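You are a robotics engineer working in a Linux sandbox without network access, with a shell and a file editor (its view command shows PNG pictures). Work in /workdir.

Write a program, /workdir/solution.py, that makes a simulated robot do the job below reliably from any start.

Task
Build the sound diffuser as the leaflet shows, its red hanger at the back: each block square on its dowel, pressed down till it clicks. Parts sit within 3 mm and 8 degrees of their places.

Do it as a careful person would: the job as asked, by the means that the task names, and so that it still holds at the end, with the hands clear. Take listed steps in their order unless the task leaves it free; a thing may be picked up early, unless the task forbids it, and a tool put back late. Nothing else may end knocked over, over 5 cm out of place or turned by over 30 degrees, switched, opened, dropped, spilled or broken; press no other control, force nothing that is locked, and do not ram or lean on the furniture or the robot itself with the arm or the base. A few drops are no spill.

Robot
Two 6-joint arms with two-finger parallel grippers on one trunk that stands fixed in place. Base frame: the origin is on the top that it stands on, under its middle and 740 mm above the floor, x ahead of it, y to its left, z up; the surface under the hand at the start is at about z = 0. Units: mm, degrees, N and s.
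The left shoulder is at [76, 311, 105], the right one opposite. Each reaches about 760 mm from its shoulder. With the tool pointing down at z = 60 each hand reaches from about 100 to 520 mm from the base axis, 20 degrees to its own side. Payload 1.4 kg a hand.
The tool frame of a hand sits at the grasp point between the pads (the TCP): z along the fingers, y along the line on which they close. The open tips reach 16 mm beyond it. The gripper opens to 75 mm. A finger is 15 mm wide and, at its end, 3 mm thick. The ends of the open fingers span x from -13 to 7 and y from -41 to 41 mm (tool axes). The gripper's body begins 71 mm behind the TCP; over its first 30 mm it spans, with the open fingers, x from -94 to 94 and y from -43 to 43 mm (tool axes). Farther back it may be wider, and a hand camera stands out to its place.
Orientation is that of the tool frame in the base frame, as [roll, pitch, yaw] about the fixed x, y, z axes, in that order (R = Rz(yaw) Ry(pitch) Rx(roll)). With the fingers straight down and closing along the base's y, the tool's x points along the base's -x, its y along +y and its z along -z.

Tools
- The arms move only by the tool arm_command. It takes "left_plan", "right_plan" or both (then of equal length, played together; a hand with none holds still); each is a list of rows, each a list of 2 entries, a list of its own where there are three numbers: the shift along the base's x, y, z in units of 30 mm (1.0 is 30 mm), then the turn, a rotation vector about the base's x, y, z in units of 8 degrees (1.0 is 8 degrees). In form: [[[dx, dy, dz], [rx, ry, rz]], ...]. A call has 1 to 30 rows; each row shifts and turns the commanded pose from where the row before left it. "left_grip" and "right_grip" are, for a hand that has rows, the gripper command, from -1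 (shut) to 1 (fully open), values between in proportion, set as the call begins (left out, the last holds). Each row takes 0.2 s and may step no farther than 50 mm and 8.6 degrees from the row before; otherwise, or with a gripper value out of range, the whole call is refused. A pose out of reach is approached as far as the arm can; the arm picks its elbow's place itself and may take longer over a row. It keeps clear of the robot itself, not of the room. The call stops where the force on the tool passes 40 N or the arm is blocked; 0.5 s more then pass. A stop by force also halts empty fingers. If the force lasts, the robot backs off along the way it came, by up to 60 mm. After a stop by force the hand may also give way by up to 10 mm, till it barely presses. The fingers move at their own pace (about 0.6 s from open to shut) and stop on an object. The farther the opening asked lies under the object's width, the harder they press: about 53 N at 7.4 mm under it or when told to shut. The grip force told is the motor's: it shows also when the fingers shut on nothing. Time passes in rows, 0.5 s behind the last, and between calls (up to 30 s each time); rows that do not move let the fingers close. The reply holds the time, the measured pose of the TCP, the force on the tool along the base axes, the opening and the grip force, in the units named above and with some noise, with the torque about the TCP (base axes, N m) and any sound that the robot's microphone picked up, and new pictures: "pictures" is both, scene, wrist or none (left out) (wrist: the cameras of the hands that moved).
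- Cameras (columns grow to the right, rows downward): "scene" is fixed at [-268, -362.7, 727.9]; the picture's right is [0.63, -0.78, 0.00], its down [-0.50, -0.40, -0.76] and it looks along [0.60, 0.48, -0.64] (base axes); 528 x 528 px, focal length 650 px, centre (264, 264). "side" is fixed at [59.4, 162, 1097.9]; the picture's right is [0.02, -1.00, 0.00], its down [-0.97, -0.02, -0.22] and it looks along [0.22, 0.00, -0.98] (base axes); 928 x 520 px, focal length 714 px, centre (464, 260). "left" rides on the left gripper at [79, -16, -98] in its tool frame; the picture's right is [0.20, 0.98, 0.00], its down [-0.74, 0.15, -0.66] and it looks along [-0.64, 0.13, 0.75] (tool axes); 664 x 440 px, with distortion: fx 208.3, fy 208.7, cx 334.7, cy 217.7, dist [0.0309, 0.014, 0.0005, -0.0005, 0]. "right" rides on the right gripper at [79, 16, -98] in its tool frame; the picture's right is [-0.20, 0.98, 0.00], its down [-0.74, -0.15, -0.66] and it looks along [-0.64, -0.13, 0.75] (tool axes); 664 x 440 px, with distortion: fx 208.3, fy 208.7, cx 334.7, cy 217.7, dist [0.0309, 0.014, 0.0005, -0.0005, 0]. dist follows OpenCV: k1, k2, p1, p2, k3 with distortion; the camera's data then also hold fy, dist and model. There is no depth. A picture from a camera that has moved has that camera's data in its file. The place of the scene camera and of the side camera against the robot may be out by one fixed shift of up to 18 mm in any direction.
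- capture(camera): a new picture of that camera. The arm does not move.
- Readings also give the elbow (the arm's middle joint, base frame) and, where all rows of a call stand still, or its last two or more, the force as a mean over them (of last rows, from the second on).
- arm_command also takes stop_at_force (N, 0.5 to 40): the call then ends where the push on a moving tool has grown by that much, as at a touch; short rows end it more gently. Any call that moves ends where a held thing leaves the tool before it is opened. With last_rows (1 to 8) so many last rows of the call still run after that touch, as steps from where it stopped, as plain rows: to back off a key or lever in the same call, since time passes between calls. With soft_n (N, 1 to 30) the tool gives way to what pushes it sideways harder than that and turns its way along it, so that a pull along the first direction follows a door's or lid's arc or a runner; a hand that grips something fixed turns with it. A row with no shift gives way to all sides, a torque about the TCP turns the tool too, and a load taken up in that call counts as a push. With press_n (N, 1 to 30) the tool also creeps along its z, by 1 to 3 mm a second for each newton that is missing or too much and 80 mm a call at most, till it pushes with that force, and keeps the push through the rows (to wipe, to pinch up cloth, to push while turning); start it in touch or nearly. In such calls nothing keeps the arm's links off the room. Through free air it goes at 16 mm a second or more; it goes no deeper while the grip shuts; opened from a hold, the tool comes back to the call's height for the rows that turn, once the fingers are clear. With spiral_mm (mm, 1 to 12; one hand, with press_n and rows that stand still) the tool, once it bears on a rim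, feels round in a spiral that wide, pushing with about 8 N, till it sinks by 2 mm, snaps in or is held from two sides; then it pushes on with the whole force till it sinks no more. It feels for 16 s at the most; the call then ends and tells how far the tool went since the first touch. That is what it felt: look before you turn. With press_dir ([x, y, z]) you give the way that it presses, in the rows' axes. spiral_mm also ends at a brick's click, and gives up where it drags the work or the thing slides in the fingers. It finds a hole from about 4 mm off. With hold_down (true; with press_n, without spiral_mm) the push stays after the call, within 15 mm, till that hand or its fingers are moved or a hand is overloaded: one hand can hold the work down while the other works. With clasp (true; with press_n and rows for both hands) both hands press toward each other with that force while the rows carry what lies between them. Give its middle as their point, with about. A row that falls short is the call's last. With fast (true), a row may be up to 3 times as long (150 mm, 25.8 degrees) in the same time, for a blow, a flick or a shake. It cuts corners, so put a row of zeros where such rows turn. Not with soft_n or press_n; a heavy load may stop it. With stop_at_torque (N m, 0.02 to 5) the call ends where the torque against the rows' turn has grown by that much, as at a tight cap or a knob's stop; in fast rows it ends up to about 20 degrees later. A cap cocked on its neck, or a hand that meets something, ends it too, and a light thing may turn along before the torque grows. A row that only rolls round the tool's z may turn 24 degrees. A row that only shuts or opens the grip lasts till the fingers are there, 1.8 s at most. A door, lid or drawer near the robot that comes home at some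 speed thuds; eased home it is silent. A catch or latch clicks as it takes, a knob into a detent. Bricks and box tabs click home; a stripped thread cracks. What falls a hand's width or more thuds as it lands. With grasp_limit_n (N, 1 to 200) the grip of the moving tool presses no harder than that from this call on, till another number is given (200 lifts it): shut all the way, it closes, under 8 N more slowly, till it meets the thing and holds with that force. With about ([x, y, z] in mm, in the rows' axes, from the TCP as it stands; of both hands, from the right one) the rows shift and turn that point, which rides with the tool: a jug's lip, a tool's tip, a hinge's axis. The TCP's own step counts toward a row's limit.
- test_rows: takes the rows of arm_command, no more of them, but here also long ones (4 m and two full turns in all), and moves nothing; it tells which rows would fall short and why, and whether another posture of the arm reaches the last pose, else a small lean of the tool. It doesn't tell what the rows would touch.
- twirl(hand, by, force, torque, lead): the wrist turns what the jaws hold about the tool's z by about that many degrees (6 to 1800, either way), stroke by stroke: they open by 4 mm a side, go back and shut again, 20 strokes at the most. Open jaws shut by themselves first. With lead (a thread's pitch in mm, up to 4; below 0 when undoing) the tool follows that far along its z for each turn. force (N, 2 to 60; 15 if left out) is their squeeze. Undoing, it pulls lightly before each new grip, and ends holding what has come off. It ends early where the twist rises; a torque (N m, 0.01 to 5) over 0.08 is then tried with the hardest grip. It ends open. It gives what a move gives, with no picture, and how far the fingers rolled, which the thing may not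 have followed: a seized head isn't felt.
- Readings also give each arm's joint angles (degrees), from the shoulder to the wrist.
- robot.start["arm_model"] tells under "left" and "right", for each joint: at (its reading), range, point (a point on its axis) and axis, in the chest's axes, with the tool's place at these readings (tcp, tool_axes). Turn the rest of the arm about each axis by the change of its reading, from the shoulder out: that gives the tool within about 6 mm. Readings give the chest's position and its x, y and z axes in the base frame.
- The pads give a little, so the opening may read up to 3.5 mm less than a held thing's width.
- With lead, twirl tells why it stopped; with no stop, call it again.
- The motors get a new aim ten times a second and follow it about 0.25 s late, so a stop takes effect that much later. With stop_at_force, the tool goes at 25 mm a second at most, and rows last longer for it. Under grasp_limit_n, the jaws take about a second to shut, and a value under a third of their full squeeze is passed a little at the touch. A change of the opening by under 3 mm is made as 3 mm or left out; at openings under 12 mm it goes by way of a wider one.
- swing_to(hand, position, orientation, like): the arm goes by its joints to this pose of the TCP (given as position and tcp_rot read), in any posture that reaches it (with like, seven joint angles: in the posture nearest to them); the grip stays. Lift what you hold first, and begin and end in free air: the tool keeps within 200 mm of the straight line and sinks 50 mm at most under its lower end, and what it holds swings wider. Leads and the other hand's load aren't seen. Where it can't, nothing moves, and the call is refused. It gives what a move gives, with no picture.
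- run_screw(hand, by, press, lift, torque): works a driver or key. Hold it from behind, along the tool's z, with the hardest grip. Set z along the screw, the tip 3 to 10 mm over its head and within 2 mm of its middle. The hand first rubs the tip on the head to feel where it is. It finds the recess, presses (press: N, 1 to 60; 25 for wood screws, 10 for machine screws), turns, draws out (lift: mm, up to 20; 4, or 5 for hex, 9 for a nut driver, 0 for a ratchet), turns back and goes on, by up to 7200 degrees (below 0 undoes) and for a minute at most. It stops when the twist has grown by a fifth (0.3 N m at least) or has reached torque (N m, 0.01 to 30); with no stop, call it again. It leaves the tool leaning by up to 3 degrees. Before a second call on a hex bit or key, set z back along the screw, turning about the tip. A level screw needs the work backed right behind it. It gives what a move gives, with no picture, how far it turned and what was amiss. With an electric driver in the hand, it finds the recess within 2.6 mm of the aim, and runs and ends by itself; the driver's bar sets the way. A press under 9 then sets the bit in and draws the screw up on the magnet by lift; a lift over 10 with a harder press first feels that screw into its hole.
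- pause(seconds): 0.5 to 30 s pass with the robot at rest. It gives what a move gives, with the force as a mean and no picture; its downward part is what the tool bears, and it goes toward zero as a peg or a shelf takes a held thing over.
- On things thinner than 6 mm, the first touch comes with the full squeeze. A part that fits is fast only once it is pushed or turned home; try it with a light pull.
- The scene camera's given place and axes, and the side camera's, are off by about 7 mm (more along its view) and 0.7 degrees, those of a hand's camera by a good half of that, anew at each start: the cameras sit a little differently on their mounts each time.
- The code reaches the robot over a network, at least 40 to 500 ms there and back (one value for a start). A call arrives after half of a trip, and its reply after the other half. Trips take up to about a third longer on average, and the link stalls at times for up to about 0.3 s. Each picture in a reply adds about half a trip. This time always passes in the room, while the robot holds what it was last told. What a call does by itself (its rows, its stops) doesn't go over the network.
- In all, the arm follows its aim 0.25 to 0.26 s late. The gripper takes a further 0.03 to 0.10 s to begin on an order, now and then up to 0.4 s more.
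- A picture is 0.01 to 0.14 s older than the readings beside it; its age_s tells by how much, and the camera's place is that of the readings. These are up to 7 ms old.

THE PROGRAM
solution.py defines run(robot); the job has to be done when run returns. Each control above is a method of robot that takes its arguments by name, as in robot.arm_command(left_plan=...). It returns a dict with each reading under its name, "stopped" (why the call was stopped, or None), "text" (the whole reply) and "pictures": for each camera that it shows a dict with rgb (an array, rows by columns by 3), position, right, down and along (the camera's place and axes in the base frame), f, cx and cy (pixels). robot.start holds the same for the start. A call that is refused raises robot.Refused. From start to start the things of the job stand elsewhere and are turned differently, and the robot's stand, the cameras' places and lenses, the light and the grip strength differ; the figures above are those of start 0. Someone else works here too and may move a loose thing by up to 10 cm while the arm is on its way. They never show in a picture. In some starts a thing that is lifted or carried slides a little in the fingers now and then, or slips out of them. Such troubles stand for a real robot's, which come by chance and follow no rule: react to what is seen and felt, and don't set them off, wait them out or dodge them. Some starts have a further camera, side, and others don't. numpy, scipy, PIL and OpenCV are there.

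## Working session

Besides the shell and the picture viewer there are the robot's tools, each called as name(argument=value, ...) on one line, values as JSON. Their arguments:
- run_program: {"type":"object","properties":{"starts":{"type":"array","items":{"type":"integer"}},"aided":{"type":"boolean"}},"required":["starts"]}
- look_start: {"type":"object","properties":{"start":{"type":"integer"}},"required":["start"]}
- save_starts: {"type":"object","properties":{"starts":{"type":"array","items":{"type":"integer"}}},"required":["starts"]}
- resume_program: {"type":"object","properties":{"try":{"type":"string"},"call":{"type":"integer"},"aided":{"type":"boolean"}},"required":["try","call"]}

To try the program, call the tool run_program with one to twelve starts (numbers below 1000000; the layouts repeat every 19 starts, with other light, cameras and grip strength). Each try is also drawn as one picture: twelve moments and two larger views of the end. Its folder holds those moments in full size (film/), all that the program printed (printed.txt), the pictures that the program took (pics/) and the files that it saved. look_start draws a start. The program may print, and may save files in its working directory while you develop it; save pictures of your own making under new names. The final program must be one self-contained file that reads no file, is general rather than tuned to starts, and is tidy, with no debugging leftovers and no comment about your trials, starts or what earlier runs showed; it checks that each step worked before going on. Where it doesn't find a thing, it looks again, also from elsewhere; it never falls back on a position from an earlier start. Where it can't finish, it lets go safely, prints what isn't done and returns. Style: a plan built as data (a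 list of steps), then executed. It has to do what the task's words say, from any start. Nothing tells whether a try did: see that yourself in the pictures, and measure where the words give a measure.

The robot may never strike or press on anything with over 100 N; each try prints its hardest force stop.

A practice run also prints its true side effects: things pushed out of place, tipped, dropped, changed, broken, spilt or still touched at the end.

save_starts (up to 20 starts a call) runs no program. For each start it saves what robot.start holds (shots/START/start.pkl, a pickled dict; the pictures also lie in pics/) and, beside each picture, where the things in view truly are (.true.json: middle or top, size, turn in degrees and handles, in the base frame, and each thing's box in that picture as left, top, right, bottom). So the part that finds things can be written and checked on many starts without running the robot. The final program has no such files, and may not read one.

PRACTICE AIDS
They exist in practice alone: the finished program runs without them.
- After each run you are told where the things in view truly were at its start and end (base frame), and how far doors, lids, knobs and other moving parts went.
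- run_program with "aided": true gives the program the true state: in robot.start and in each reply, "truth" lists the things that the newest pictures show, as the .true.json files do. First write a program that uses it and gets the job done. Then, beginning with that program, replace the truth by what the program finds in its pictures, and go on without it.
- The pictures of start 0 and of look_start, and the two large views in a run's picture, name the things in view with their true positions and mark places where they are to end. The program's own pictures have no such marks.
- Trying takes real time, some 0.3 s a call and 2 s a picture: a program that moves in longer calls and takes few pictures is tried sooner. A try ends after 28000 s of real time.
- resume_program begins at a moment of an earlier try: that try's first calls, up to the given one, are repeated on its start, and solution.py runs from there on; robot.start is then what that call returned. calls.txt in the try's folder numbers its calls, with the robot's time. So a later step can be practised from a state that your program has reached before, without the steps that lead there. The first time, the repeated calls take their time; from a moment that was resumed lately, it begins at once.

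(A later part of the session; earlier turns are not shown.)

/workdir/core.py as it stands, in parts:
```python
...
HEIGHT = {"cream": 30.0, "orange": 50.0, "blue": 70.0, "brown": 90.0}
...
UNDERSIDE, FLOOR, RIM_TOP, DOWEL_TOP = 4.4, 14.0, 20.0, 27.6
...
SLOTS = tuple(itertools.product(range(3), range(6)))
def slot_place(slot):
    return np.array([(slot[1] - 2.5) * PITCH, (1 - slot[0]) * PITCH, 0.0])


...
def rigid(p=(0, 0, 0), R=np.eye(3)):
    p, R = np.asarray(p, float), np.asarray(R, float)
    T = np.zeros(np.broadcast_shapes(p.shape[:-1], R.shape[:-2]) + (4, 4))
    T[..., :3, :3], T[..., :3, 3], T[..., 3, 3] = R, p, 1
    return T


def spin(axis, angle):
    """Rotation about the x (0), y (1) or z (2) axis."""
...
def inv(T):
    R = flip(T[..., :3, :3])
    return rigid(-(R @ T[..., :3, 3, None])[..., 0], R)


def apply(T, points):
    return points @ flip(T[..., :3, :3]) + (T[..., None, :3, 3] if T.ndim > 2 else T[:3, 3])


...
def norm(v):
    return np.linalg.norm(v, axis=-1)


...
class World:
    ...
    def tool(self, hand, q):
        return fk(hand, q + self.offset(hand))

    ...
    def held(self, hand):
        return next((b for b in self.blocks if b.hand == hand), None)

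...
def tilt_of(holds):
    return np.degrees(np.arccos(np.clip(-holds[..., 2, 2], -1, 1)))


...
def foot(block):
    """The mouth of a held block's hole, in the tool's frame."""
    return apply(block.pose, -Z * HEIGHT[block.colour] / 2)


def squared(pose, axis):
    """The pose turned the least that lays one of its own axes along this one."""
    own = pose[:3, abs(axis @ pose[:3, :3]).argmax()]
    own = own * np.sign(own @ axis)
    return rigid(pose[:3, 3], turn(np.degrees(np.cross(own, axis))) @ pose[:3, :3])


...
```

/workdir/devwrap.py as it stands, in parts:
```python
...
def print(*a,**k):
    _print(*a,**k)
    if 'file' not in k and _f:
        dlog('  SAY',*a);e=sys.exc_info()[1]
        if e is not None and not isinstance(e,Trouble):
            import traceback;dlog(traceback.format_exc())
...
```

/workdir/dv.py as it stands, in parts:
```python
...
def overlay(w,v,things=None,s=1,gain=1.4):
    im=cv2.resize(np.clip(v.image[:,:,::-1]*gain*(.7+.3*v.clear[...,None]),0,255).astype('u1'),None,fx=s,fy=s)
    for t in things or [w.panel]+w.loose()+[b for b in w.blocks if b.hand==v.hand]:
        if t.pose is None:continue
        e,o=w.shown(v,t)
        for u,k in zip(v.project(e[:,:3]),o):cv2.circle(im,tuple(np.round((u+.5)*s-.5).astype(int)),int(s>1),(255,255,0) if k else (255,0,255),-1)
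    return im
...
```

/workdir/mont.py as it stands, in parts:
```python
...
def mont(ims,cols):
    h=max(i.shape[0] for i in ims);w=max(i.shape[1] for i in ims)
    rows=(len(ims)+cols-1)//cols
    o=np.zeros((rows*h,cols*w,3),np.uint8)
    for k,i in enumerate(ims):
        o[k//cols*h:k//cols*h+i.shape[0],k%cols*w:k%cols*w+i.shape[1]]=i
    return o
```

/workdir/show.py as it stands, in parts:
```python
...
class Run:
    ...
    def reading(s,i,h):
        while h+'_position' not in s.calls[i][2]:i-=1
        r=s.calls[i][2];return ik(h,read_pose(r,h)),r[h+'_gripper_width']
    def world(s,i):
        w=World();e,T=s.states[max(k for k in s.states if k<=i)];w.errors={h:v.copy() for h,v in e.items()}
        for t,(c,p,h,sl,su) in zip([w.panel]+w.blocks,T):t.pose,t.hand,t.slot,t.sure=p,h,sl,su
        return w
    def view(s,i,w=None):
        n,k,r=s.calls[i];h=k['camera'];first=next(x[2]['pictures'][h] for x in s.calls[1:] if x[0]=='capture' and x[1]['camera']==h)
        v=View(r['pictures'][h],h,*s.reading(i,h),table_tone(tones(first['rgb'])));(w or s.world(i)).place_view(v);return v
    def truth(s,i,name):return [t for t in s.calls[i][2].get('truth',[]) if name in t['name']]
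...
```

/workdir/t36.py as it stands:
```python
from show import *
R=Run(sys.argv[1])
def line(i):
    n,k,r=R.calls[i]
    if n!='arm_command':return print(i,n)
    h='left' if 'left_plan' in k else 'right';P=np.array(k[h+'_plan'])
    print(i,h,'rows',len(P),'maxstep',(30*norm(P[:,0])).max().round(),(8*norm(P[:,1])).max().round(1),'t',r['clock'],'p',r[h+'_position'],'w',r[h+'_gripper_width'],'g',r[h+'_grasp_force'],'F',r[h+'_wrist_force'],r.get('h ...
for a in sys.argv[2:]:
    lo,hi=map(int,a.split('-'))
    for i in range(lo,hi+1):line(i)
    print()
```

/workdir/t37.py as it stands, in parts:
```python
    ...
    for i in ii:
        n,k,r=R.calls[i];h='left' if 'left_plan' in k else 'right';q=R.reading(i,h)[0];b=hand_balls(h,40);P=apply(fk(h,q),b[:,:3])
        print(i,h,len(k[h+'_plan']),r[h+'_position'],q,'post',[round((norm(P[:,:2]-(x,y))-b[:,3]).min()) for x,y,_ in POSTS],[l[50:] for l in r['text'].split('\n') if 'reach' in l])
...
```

```bash
cd /workdir && export OMP_NUM_THREADS=1 && sed -n '/^\[32[0-9]\]/,/^\[350\]/p' runs/015_start3/trace.txt | sed -E 's/ +/ /g' | cut -c1-170; python3 t36.py runs/015_start3 339-346;  python3 - <<'E'
from show import *
R=Run('runs/015_start3')
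for i in (331,339,348):
    for j in range(i,i+4):
        if R.calls[j][0]=='capture':
            print(j,[(np.array(t['centre']),t['yaw'],t['tilt']) for t in R.truth(j,'orange')][-1:]);break
E
sed -n '/^\[59\]/,/^\[120\]/p' runs/015_start3/trace.txt | sed -E 's/ +/ /g' | cut -c1-150 | head -70
```

```text
[320] cmd thread foot[ 0.8 2.7 17.9] lean[-0.4 -0.6] yaw-0.2 F [ 2. -1.4 -0.1] w 39.1 
[321] cmd thread foot[ 1. 1.8 18. ] lean[-0.4 -0.6] yaw-0.3 F [ 1.3 -1.7 -0.1] w 39.1 
[322] cmd thread foot[-0.9 0. 8.3] lean[1. 1.4] yaw-0.3 F [ 0.2 -0.3 -0.4] w 39.1 
[323] cmd sink foot[0.4 0.3 1.3] lean[-0.1 -0.5] yaw-0.1 F [ 1.5 -0.3 3.8] w 39.1 
[324] cmd press foot[-0.9 0.7 -0.6] lean[ 0.2 -0.3] yaw-0.1 F [ 0.7 0. 13.6] w 39.1 snap 
[325] cmd relax foot[-0.7 0.8 0.3] lean[ 0. -0.4] yaw-0.1 F [0.7 0.4 0. ] w 39.1 
[326] cmd grip foot[-0.7 0.9 0.4] lean[ 0. -0.4] yaw-0.1 F [ 0.5 -0.3 -0.4] w 63.9 
[329] look left wood:90/0.68[ 1.1 1.2 -0. -0. 0. 0.2] 
[329] pick orange#6_[324.9 631.3 20.1]s4.0 left T[324. 631.8 34.1]t0y144
[332] look left wood:0/0.00[ 0. -0.1 0. 0. 0. 0. ] orange:52/0.67[-0.3 -0.6 0. 0.1 0.1 -0.1] blue:49/0.45[ 0. -0. 0. 0. 0. -0.] blue:14/0.29[ 0. -0. 0. -0. 0. 0.] GONE bl
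[338] put_down orange#6(hand)[ 0.6 0. 15.1]s4.0 T[ 12. 520. 20.]t90y180
[340] look left wood:0/0.00[-0. 0. -0. -0. -0. 0.] orange:31/0.39[-0.4 -0. -0. -0. 0. 0. ] 
[342] cmd put_down F [ 0. -1.9 13.5] w 39.1 
[345] pick orange#6_[ 12.5 517.2 20. ]s4.0 left T[ 24.7 517.2 30.1]t-40y-0
[348] look left wood:0/0.00[0. 0. 0. 0. 0. 0.] orange:36/0.50[0. 0. 0. 0. 0. 0.] GONE orange#6_[ 12.5 517.2 20. ]s4.0
[348] SAY set_blocks: the orange block doesn't rest as it seemed to
[348] recover
[350] regain
339 left rows 17 maxstep 34.0 3.4 t 655.0 p [9.5, 519.8, 73.4] w 39.1 g 56.4 F [-0.2, 1.6, 0.4]  
340 capture
341 left rows 5 maxstep 20.0 1.8 t 657.1 p [8.6, 520.5, 45.7] w 39.1 g 56.6 F [0.2, 0.7, -0.2]  
342 left rows 7 maxstep 5.0 1.0 t 659.2 p [9.1, 518.9, 38.0] w 39.1 g 56.4 F [0.0, -1.9, 13.5]  
343 left rows 3 maxstep 16.0 1.1 t 660.5 p [9.4, 518.5, 38.7] w 39.1 g 56.4 F [0.9, -0.1, -0.1]  
344 left rows 4 maxstep 0.0 0.0 t 662.2 p [9.3, 518.7, 38.7] w 64.2 g 0.1 F [-0.7, 0.4, -0.3]  
345 left rows 5 maxstep 18.0 1.0 t 663.9 p [9.7, 519.2, 85.6] w 64.2 g 0.1 F [0.5, 0.4, -0.6]  
346 left rows 30 maxstep 26.0 5.9 t 672.7 p [25.8, 549.8, 203.9] w 64.2 g 0.0 F [-1.1, 0.8, 1.1]  

332 [(array([326., 628.,  20.]), -36.0, 90)]
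340 [(array([ 17., 515.,  55.]), 107.0, 90)]
348 [(array([ 18., 513.,  20.]), 0.0, 90)]
[59] insert cream#1(hand)[ 2.7 0. 15.7]s6.0 (0 5)
[62] look right wood:96/0.83[ 0.3 -1. -0. 0. -0. 0. ] cream:23/0.65[-0.5 0. -0.5 -0. 0.1 0. ] 
[63] cmd settle foot[ 0.9 -0.5 18.5] lean[-0.5 0.4] yaw-0.0 F [1.6 3.4 1.2] w 39.1 
[64] cmd settle foot[-1.2 1.1 23.2] lean[ 0.3 -0.1] yaw-0.0 F [-0.2 0.8 -1.9] w 39.1 
[65] look right wood:96/0.86[ 0.2 -0.1 0. -0. 0. 0. ] cream:23/0.57[ 0.1 0. -0.1 -0. 0.1 0. ] 
[65] lower right cream#1(hand)[ 2.4 0. 15.1]s6.0 (0 5)
[66] cmd sink foot[-0.9 0.5 18.4] lean[0.2 0.1] yaw0.1 F [ 1.9 2.9 -0.2] w 39.1 
[67] cmd thread foot[ 0.5 -0.5 14.6] lean[-0.2 0.4] yaw0.1 F [-0.1 1.1 1.2] w 39.1 
[68] cmd sink foot[ 1. -0.1 12.3] lean[ 0.3 -0.2] yaw-0.1 F [0.6 2. 3.2] w 39.1 
[68] !! lower -> False
[69] cmd relax foot[ 0.8 -0.5 12.5] lean[ 0.4 -0.1] yaw0.0 F [1. 0.6 0.3] w 39.1 
[70] cmd rise foot[ 0.2 0.1 22. ] lean[ 0.6 -0.3] yaw0.0 F [-0.9 -1.6 -0.5] w 39.1 
[71] cmd settle foot[-1. 1.4 28.3] lean[ 1. -0.5] yaw-0.0 F [-1.1 -2.6 -1.9] w 39.1 
[72] cmd settle foot[-1.5 0.1 27.5] lean[ 0.5 -0.3] yaw0.1 F [-2.2 -1.7 -0.3] w 39.1 
[73] look right wood:96/0.85[ 0.1 -0. 0. 0. 0. 0. ] cream:22/0.59[ 0.1 0. -0.2 -0. 0.1 0. ] 
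[73] lower right cream#1(hand)[ 2.5 0. 14.9]s6.0 (0 5)
[74] cmd sink foot[ 3.4 -1.4 17.1] lean[-0.6 0.1] yaw-0.0 F [-0.9 -1.2 0.5] w 39.1 
[75] cmd thread foot[-0.3 0.5 17.1] lean[ 0.1 -0.3] yaw0.0 F [-0.4 0. -0.1] w 39.1 
[76] cmd thread foot[ 0. 0.2 13.1] lean[-0.3 0. ] yaw0.1 F [-1.2 -2.5 2.9] w 39.1 
[77] cmd sink foot[-0.7 -0.3 13.5] lean[ 0.6 -0.4] yaw0.1 F [1.5 0.5 2.2] w 39.1 
[77] !! lower -> False
[78] cmd relax foot[ 0.5 1.1 13.7] lean[ 0.6 -0.4] yaw-0.1 F [0.7 0.1 0.6] w 39.1 
[79] cmd rise foot[-0.7 0.9 25.2] lean[ 0.7 -0.6] yaw0.0 F [-1.5 -1.5 -0.5] w 39.1 
[80] cmd settle foot[-0.5 0.9 26.7] lean[ 0.1 -0.1] yaw0.0 F [-2.3 -2.5 -1.5] w 39.1 
[81] cmd settle foot[ 2.3 -2. 18.5] lean[-0.5 0.7] yaw0.1 F [ 0.7 1.6 -0.1] w 39.1 
[82] look right wood:93/0.91[ 0. -0. 0. -0. 0. 0.] cream:22/0.64[ 0.2 -0. -0.2 -0. 0.1 0. ] 
[82] lower right cream#1(hand)[ 2.6 0. 14.7]s6.0 (0 5)
[83] cmd sink foot[ 3.2 -1.7 13.3] lean[-0.7 0.3] yaw-0.1 F [ 0.9 1.2 -1.2] w 39.1 
[84] cmd thread foot[ 3.7 0.4 13.3] lean[-0.6 0.3] yaw-0.3 F [ 1.1 0.4 -1.7] w 39.1 
[85] cmd thread foot[ 0.2 0.1 14.4] lean[ 0.1 -0.2] yaw0.0 F [1.8 2.5 0.8] w 39.1 
[86] cmd thread foot[ 2.9 1. 14.8] lean[-0.2 -0. ] yaw-0.2 F [ 0.2 0.3 -0.6] w 39.1 
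[87] cmd thread foot[ 1.8 -0. 17.2] lean[ 0. -0.3] yaw-0.0 F [ 0.6 2.2 -0.1] w 39.1 
[88] cmd thread foot[ 3.3 -1.3 14.2] lean[-0.4 -0. ] yaw-0.0 F [-0.5 -1.2 0.9] w 39.1 
[89] cmd sink foot[ 4.6 -0.5 11.6] lean[-0.3 0.1] yaw-0.3 F [0.7 0.8 5.3] w 39.1 
[89] !! lower -> False
[90] cmd relax foot[ 4.7 -0.7 12.6] lean[-0.2 -0.1] yaw-0.3 F [ 0.9 0.6 -0.8] w 39.1 
[91] cmd rise foot[ 4.1 -0.3 24.3] lean[ 0. -0.2] yaw-0.2 F [-1.4 -1.8 -1. ] w 39.1 
[92] cmd rise foot[ 3.5 0.4 47.6] lean[ 0.5 -0.6] yaw-0.2 F [-3. -2.5 -2.1] w 39.1 
[92] !! insert -> False
[92] put_down cream#1(hand)[ 2.6 0. 14.7]s6.0 T[ 348. -368. 15.]t-180y-113
[95] look right wood:0/0.00[-0. 0.1 0. -0. 0. 0. ] orange:51/0.53[ 0.1 0. -0. -0. 0. -0. ] cream:22/0.64[ 0. 0. -0. -0. 0. 0.] GONE orange#17_[ 365.7 
[98] cmd put_down F [-0.5 1.7 12.5] w 39.1 
[101] pick cream#1|[ 346.5 -367.5 15. ]s6.0 right T[ 345. -366.8 30.9]t15y-22
[103] look right wood:0/0.00[-0. 0.1 0. 0. 0. -0. ] cream:44/0.93[-1.5 -2.4 0.1 0. -0.1 0.8] orange:46/0.54[-0. 0.1 -0. 0. 0. -0. ] GONE orange#17_[ 3
[108] insert cream#1(hand)[ 2.4 0. 16. ]s6.0 (0 5)
[111] look right wood:94/0.86[ 0.1 0.1 0. -0. 0. 0. ] cream:22/0.64[-0.6 -0. -0.5 -0. 0. 0. ] 
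[112] cmd settle foot[ 0.1 0.1 23.4] lean[-0. 0.] yaw0.3 F [ 2.2 3.2 -0.7] w 39.1 
[113] look right wood:94/0.90[-0. 0. 0. -0. 0. 0.] cream:22/0.64[ 0.1 -0. -0.1 -0. 0. 0. ] 
[113] lower right cream#1(hand)[ 1.9 -0. 15.4]s6.0 (0 5)
[114] cmd sink foot[-0.1 -0. 17.3] lean[-0.1 0. ] yaw0.3 F [2.5 3.4 0.4] w 39.1 
[115] cmd thread foot[ 1.3 -2.1 11.9] lean[-0.5 0.4] yaw0.2 F [-0.7 -2.2 0.9] w 39.1 
[116] cmd sink foot[ 1.1 -1.1 12.8] lean[ 0.4 -0.2] yaw-0.1 F [1.5 1.1 3.4] w 39.1 
[116] !! lower -> False
[117] cmd relax foot[ 2.2 -0.4 13. ] lean[ 0.3 -0.2] yaw-0.2 F [1. 1.5 0.4] w 39.1 
[118] cmd rise foot[ 4.1 -1.4 19.3] lean[ 0. -0.] yaw-0.2 F [-2.1 -1.8 -1.1] w 39.1 
[119] cmd settle foot[-0.6 -0.4 28.9] lean[ 0.8 -0.6] yaw-0.0 F [-1.6 -3.6 -1.2] w 39.1 
[120] cmd settle foot[-1.2 0.1 25.8] lean[ 0.4 -0.2] yaw0.0 F [-1.5 -3.1 -1.4] w 39.1 
```

```bash
cd /workdir && export OMP_NUM_THREADS=1 && python3 show.py runs/015_start3 1.5 332 340 348 65 && cat > t41.py <<'E'
from show import *
# estimated against true place of the held block in the panel's frame
for f in sys.argv[1:]:
  R=Run(f);out=[]
  for i in R.states:
    if R.calls[i][0]!='capture':continue
    w=R.world(i);h=R.calls[i][1]['camera'];b=w.held(h);P=R.truth(i,'panel')
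    if not b or not P or w.panel.pose is None:continue
    T=w.tool(h,R.reading(i,h)[0])@b.pose;e=(inv(w.panel.pose)@T)[:3,3]
    if (abs(e[:2])>(120,60)).any():continue
    t=min(R.truth(i,b.colour),key=lambda t:norm(t['centre']-T[:3,3]),default=None)
    if t is None or norm(t['centre']-T[:3,3])>40:continue
    Pt=rigid(np.array(P[0]['centre'])*(1,1,0),spin(2,P[0]['yaw']))@rigid((0,-14,0))
    d=e-apply(inv(Pt),np.array(t['centre']));print(i,h[0],b.colour[:2],d,t['tilt'],end=' | ');out.append(d)
  print('\n',f,np.mean(out,0),np.std(out,0))
E
python3 t41.py runs/015_start3 runs/015_start7
```

```text
171 l cr [0.2 0.9 0.2] 0 | 173 l cr [-0.3  1.2 -0.1] 0 | 217 l cr [0.6 1.  1. ] 1 | 219 l cr [0.6 1.6 0.5] 1 | 262 r or [-0.7 -1.6  0.8] 1 | 264 r or [-1.1 -1.1  1.8] 0 | 288 l or [-0.5  1.4 -1.1] 1 | 290 l or [-0.6  1.6 -1.2] 1 | 309 l or [0.4 0.3 0.3] 1 | 311 l or [0.1 0.9 0. ] 0 | 
 runs/015_start3 [-0.1  0.6  0.2] [0.6 1.1 0.9]
157 l cr [-1.   0.9  1. ] 1 | 160 l cr [-0.6  1.8 -0.1] 0 | 208 l cr [-0.5  1.1  0.2] 1 | 211 l cr [0.1 1.2 0.2] 1 | 272 r or [-1.9 -0.8  0.8] 1 | 274 r or [-1.5 -0.8  0.9] 1 | 299 l or [-1.3  2.6 -0.3] 1 | 302 l or [ 0.   1.9 -1. ] 0 | 328 l or [-0.5  1.3  0.4] 1 | 330 l or [-1.1  0.7  0.3] 1 | 390 l or [ 2.8  0.7 -2.3] 1 | 393 l or [ 3.1  0.9 -1.5] 1 | 403 l or [ 2.5  1.4 -2. ] 1 | 420 l or [ 3.2  0.9 -2.2] 1 | 447 l or [-1.5  0.5 -1.1] 1 | 449 l or [-1.7  0.4 -0.5] 0 | 540 l bl [0.2 0.1 0.7] 2 | 543 l bl [0.4 0.4 0.1] 1 | 571 l bl [-0.5  1.7 -0.5] 1 | 574 l bl [-0.9  2.  -0.2] 1 | 
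 runs/015_start7 [-0.   0.9 -0.4] [1.6 0.8 1. ]
```

View /workdir/tmp/a.png

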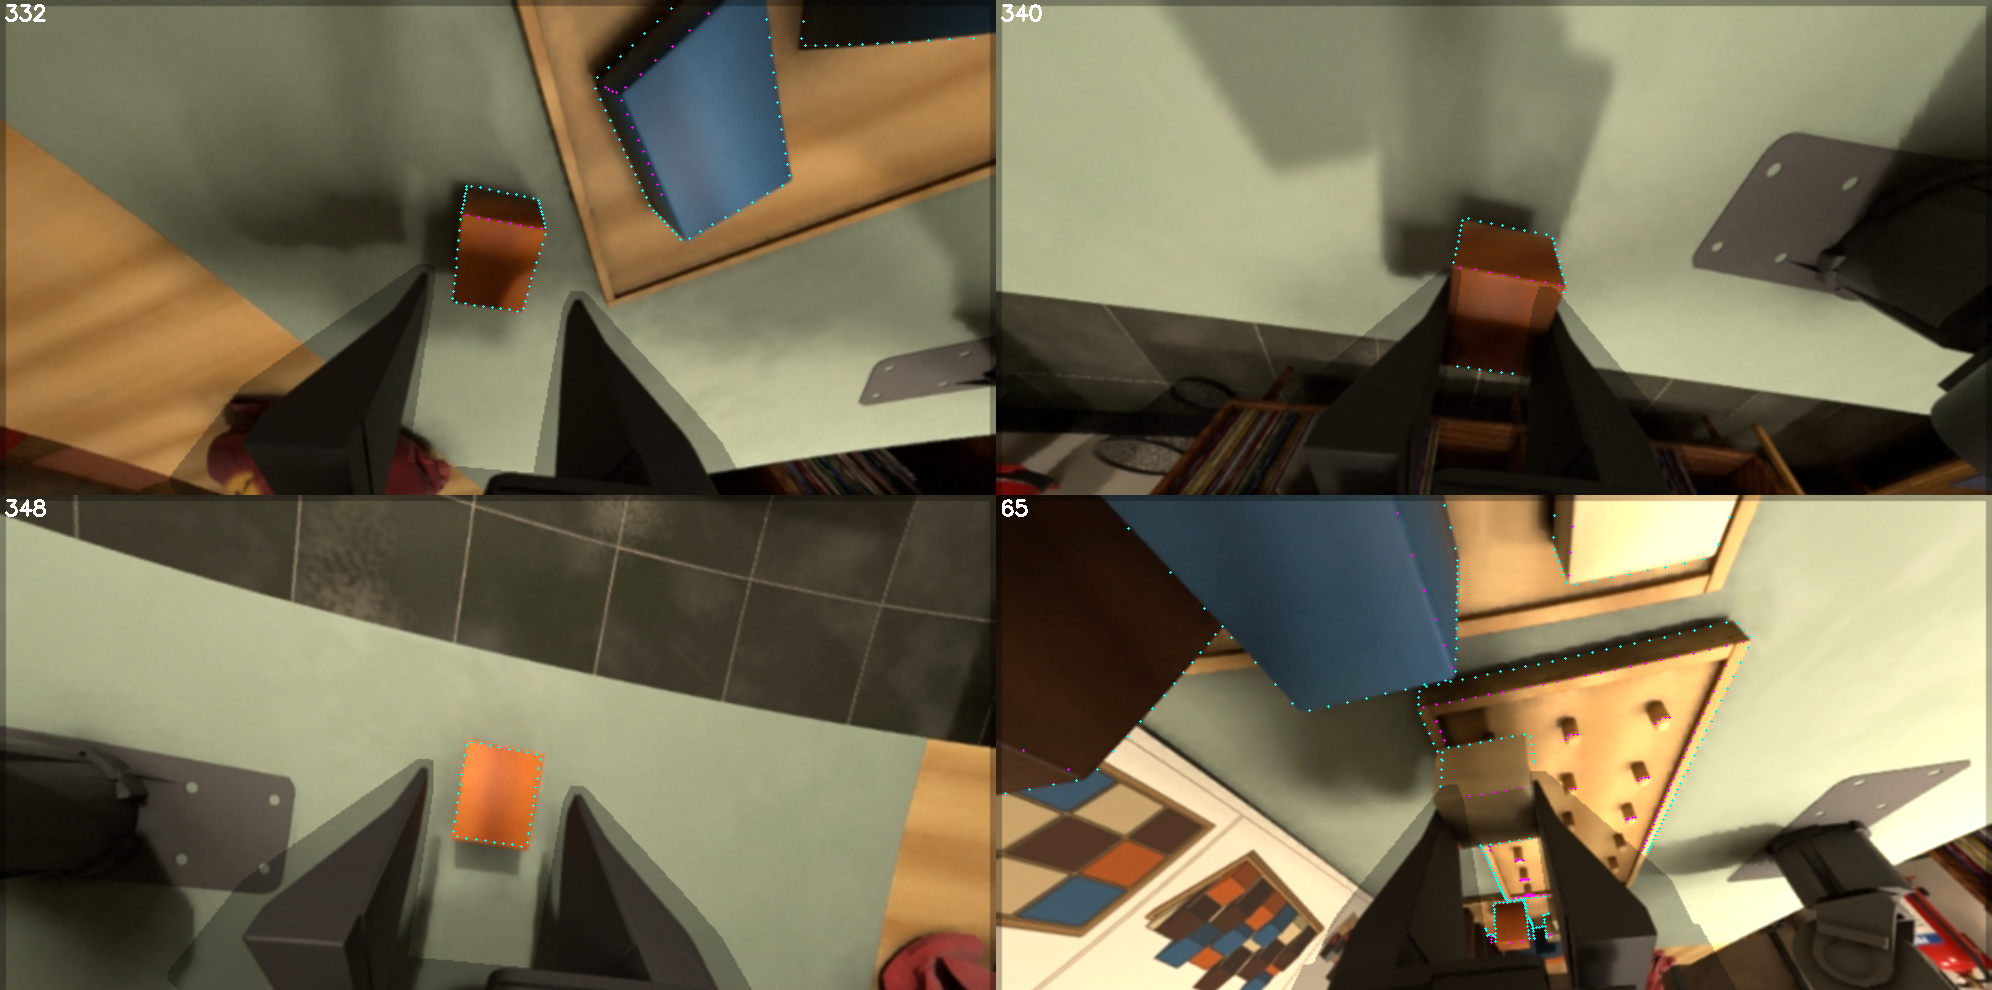

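```bash
cd /workdir && export OMP_NUM_THREADS=1 && cat > t42.py <<'E'
from show import *
# where the estimate puts the foot once the block is home, in the hand's level axes
rows=[]
for f in sys.argv[1:]:
  R=Run(f);out=[]
  for i,(n,k,r) in enumerate(R.calls):
    if 'snap' not in str(r.get('heard')):continue
    h='left' if 'left_plan' in k else 'right';w=R.world(i);b=w.held(h)
    if not b:continue
    T=inv(w.panel.pose)@w.tool(h,R.reading(i+1,h)[0]);ft=apply(T,foot(b));sl=min(SLOTS,key=lambda s:norm(slot_place(s)-ft))
    e=(ft-slot_place(sl)-Z*FLOOR);A=squared(T,Z)[:3,:2];out.append([h=='left',list(HEIGHT).index(b.colour),*(e@A),e[2],tilt_of(inv(b.pose))])
  o=np.array(out);rows+=out
  for h in (1,0):
    m=o[:,0]==h
    if m.any():print(f[-8:],'lr'[1-h],m.sum(),o[m,2:5].mean(0),o[m,2:5].std(0))
o=np.array(rows)
for c in range(4):m=o[:,1]==c;print(c,m.sum(),o[m,2:].mean(0),o[m,2:].std(0))
E
python3 t42.py runs/015_start{0,2,3,7,18}
```

```text
5_start0 l 4 [-1.1 -0.1  0.3] [0.6 1.1 0.4]
5_start0 r 3 [-0.5  0.2  0. ] [0.3 0.6 0.7]
5_start2 l 11 [-0.6 -0.3  0.2] [0.9 1.1 0.7]
5_start2 r 5 [-2.5 -0.5  0. ] [1.3 1.  0.8]
5_start3 l 6 [-1.2  0.1  0.2] [0.6 0.8 0.5]
5_start3 r 2 [-1.3  1.6  0.5] [0.2 0.5 0.4]
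5_start7 l 9 [-1.3 -0.1 -0.5] [0.3 0.8 0.5]
5_start7 r 2 [-1.3 -1.1  0.1] [0.7 0.7 0.4]
_start18 l 14 [-1.5  0.3 -0.1] [0.8 0.8 0.5]
_start18 r 3 [-1.4 -2.  -0.1] [0.6 0.9 0.7]
0 25 [-1.3 -0.1  0.2 14.2] [0.7 0.8 0.5 5.4]
1 17 [-1.1  0.  -0.1 18.2] [0.5 0.9 0.8 6.3]
2 10 [-1.  -0.1 -0.2 25.2] [1.  1.4 0.6 6.3]
3 7 [-2.  -0.5 -0.  27.3] [1.7 1.6 0.6 3.5]
```

```bash
cd /workdir && export OMP_NUM_THREADS=1 && grep -h "GONE.*wood" runs/015_start*/trace.txt | sed -E 's/ +/ /g' | cut -c1-100; python3 - <<'E'
from show import *
R=Run('runs/015_start7');ims=[]
for i in (500,508):
    w=R.world(i);v=R.view(i,w);ims+=[overlay(w,v,s=1.4)[:460]]
cv2.imwrite('tmp/a.png',mont(ims,2))
E
grep -h -o "wood:[0-9]*/[0-9.]*" runs/015_start*/trace.txt | python3 -c "
import sys,numpy as np
a=np.array([l[5:].split('/') for l in sys.stdin],float)
for lo,hi in((12,30),(30,60),(60,100),(100,999)):
    m=(a[:,0]>=lo)&(a[:,0]<hi);print(lo,m.sum(),np.percentile(a[m,1],[0,2,10,50]))"
```

```text
[500] look left wood:65/0.54[-0. -0. -0. 0. 0. -0.] blue:60/0.98[ 3.4 -2.1 0.1 -0.1 0. -0.7] GONE wo
[508] look left wood:63/0.30[-0. 0. -0. 0. -0. 0.] blue:60/0.98[ 0.5 -0.6 0.1 -0.1 0. 0.1] GONE wood
12 10 [0.58 0.58 0.58 0.89]
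30 18 [0.03  0.251 0.68  0.745]
60 53 [0.3    0.4824 0.664  0.84  ]
100 230 [0.49   0.6374 0.72   0.845 ]
```

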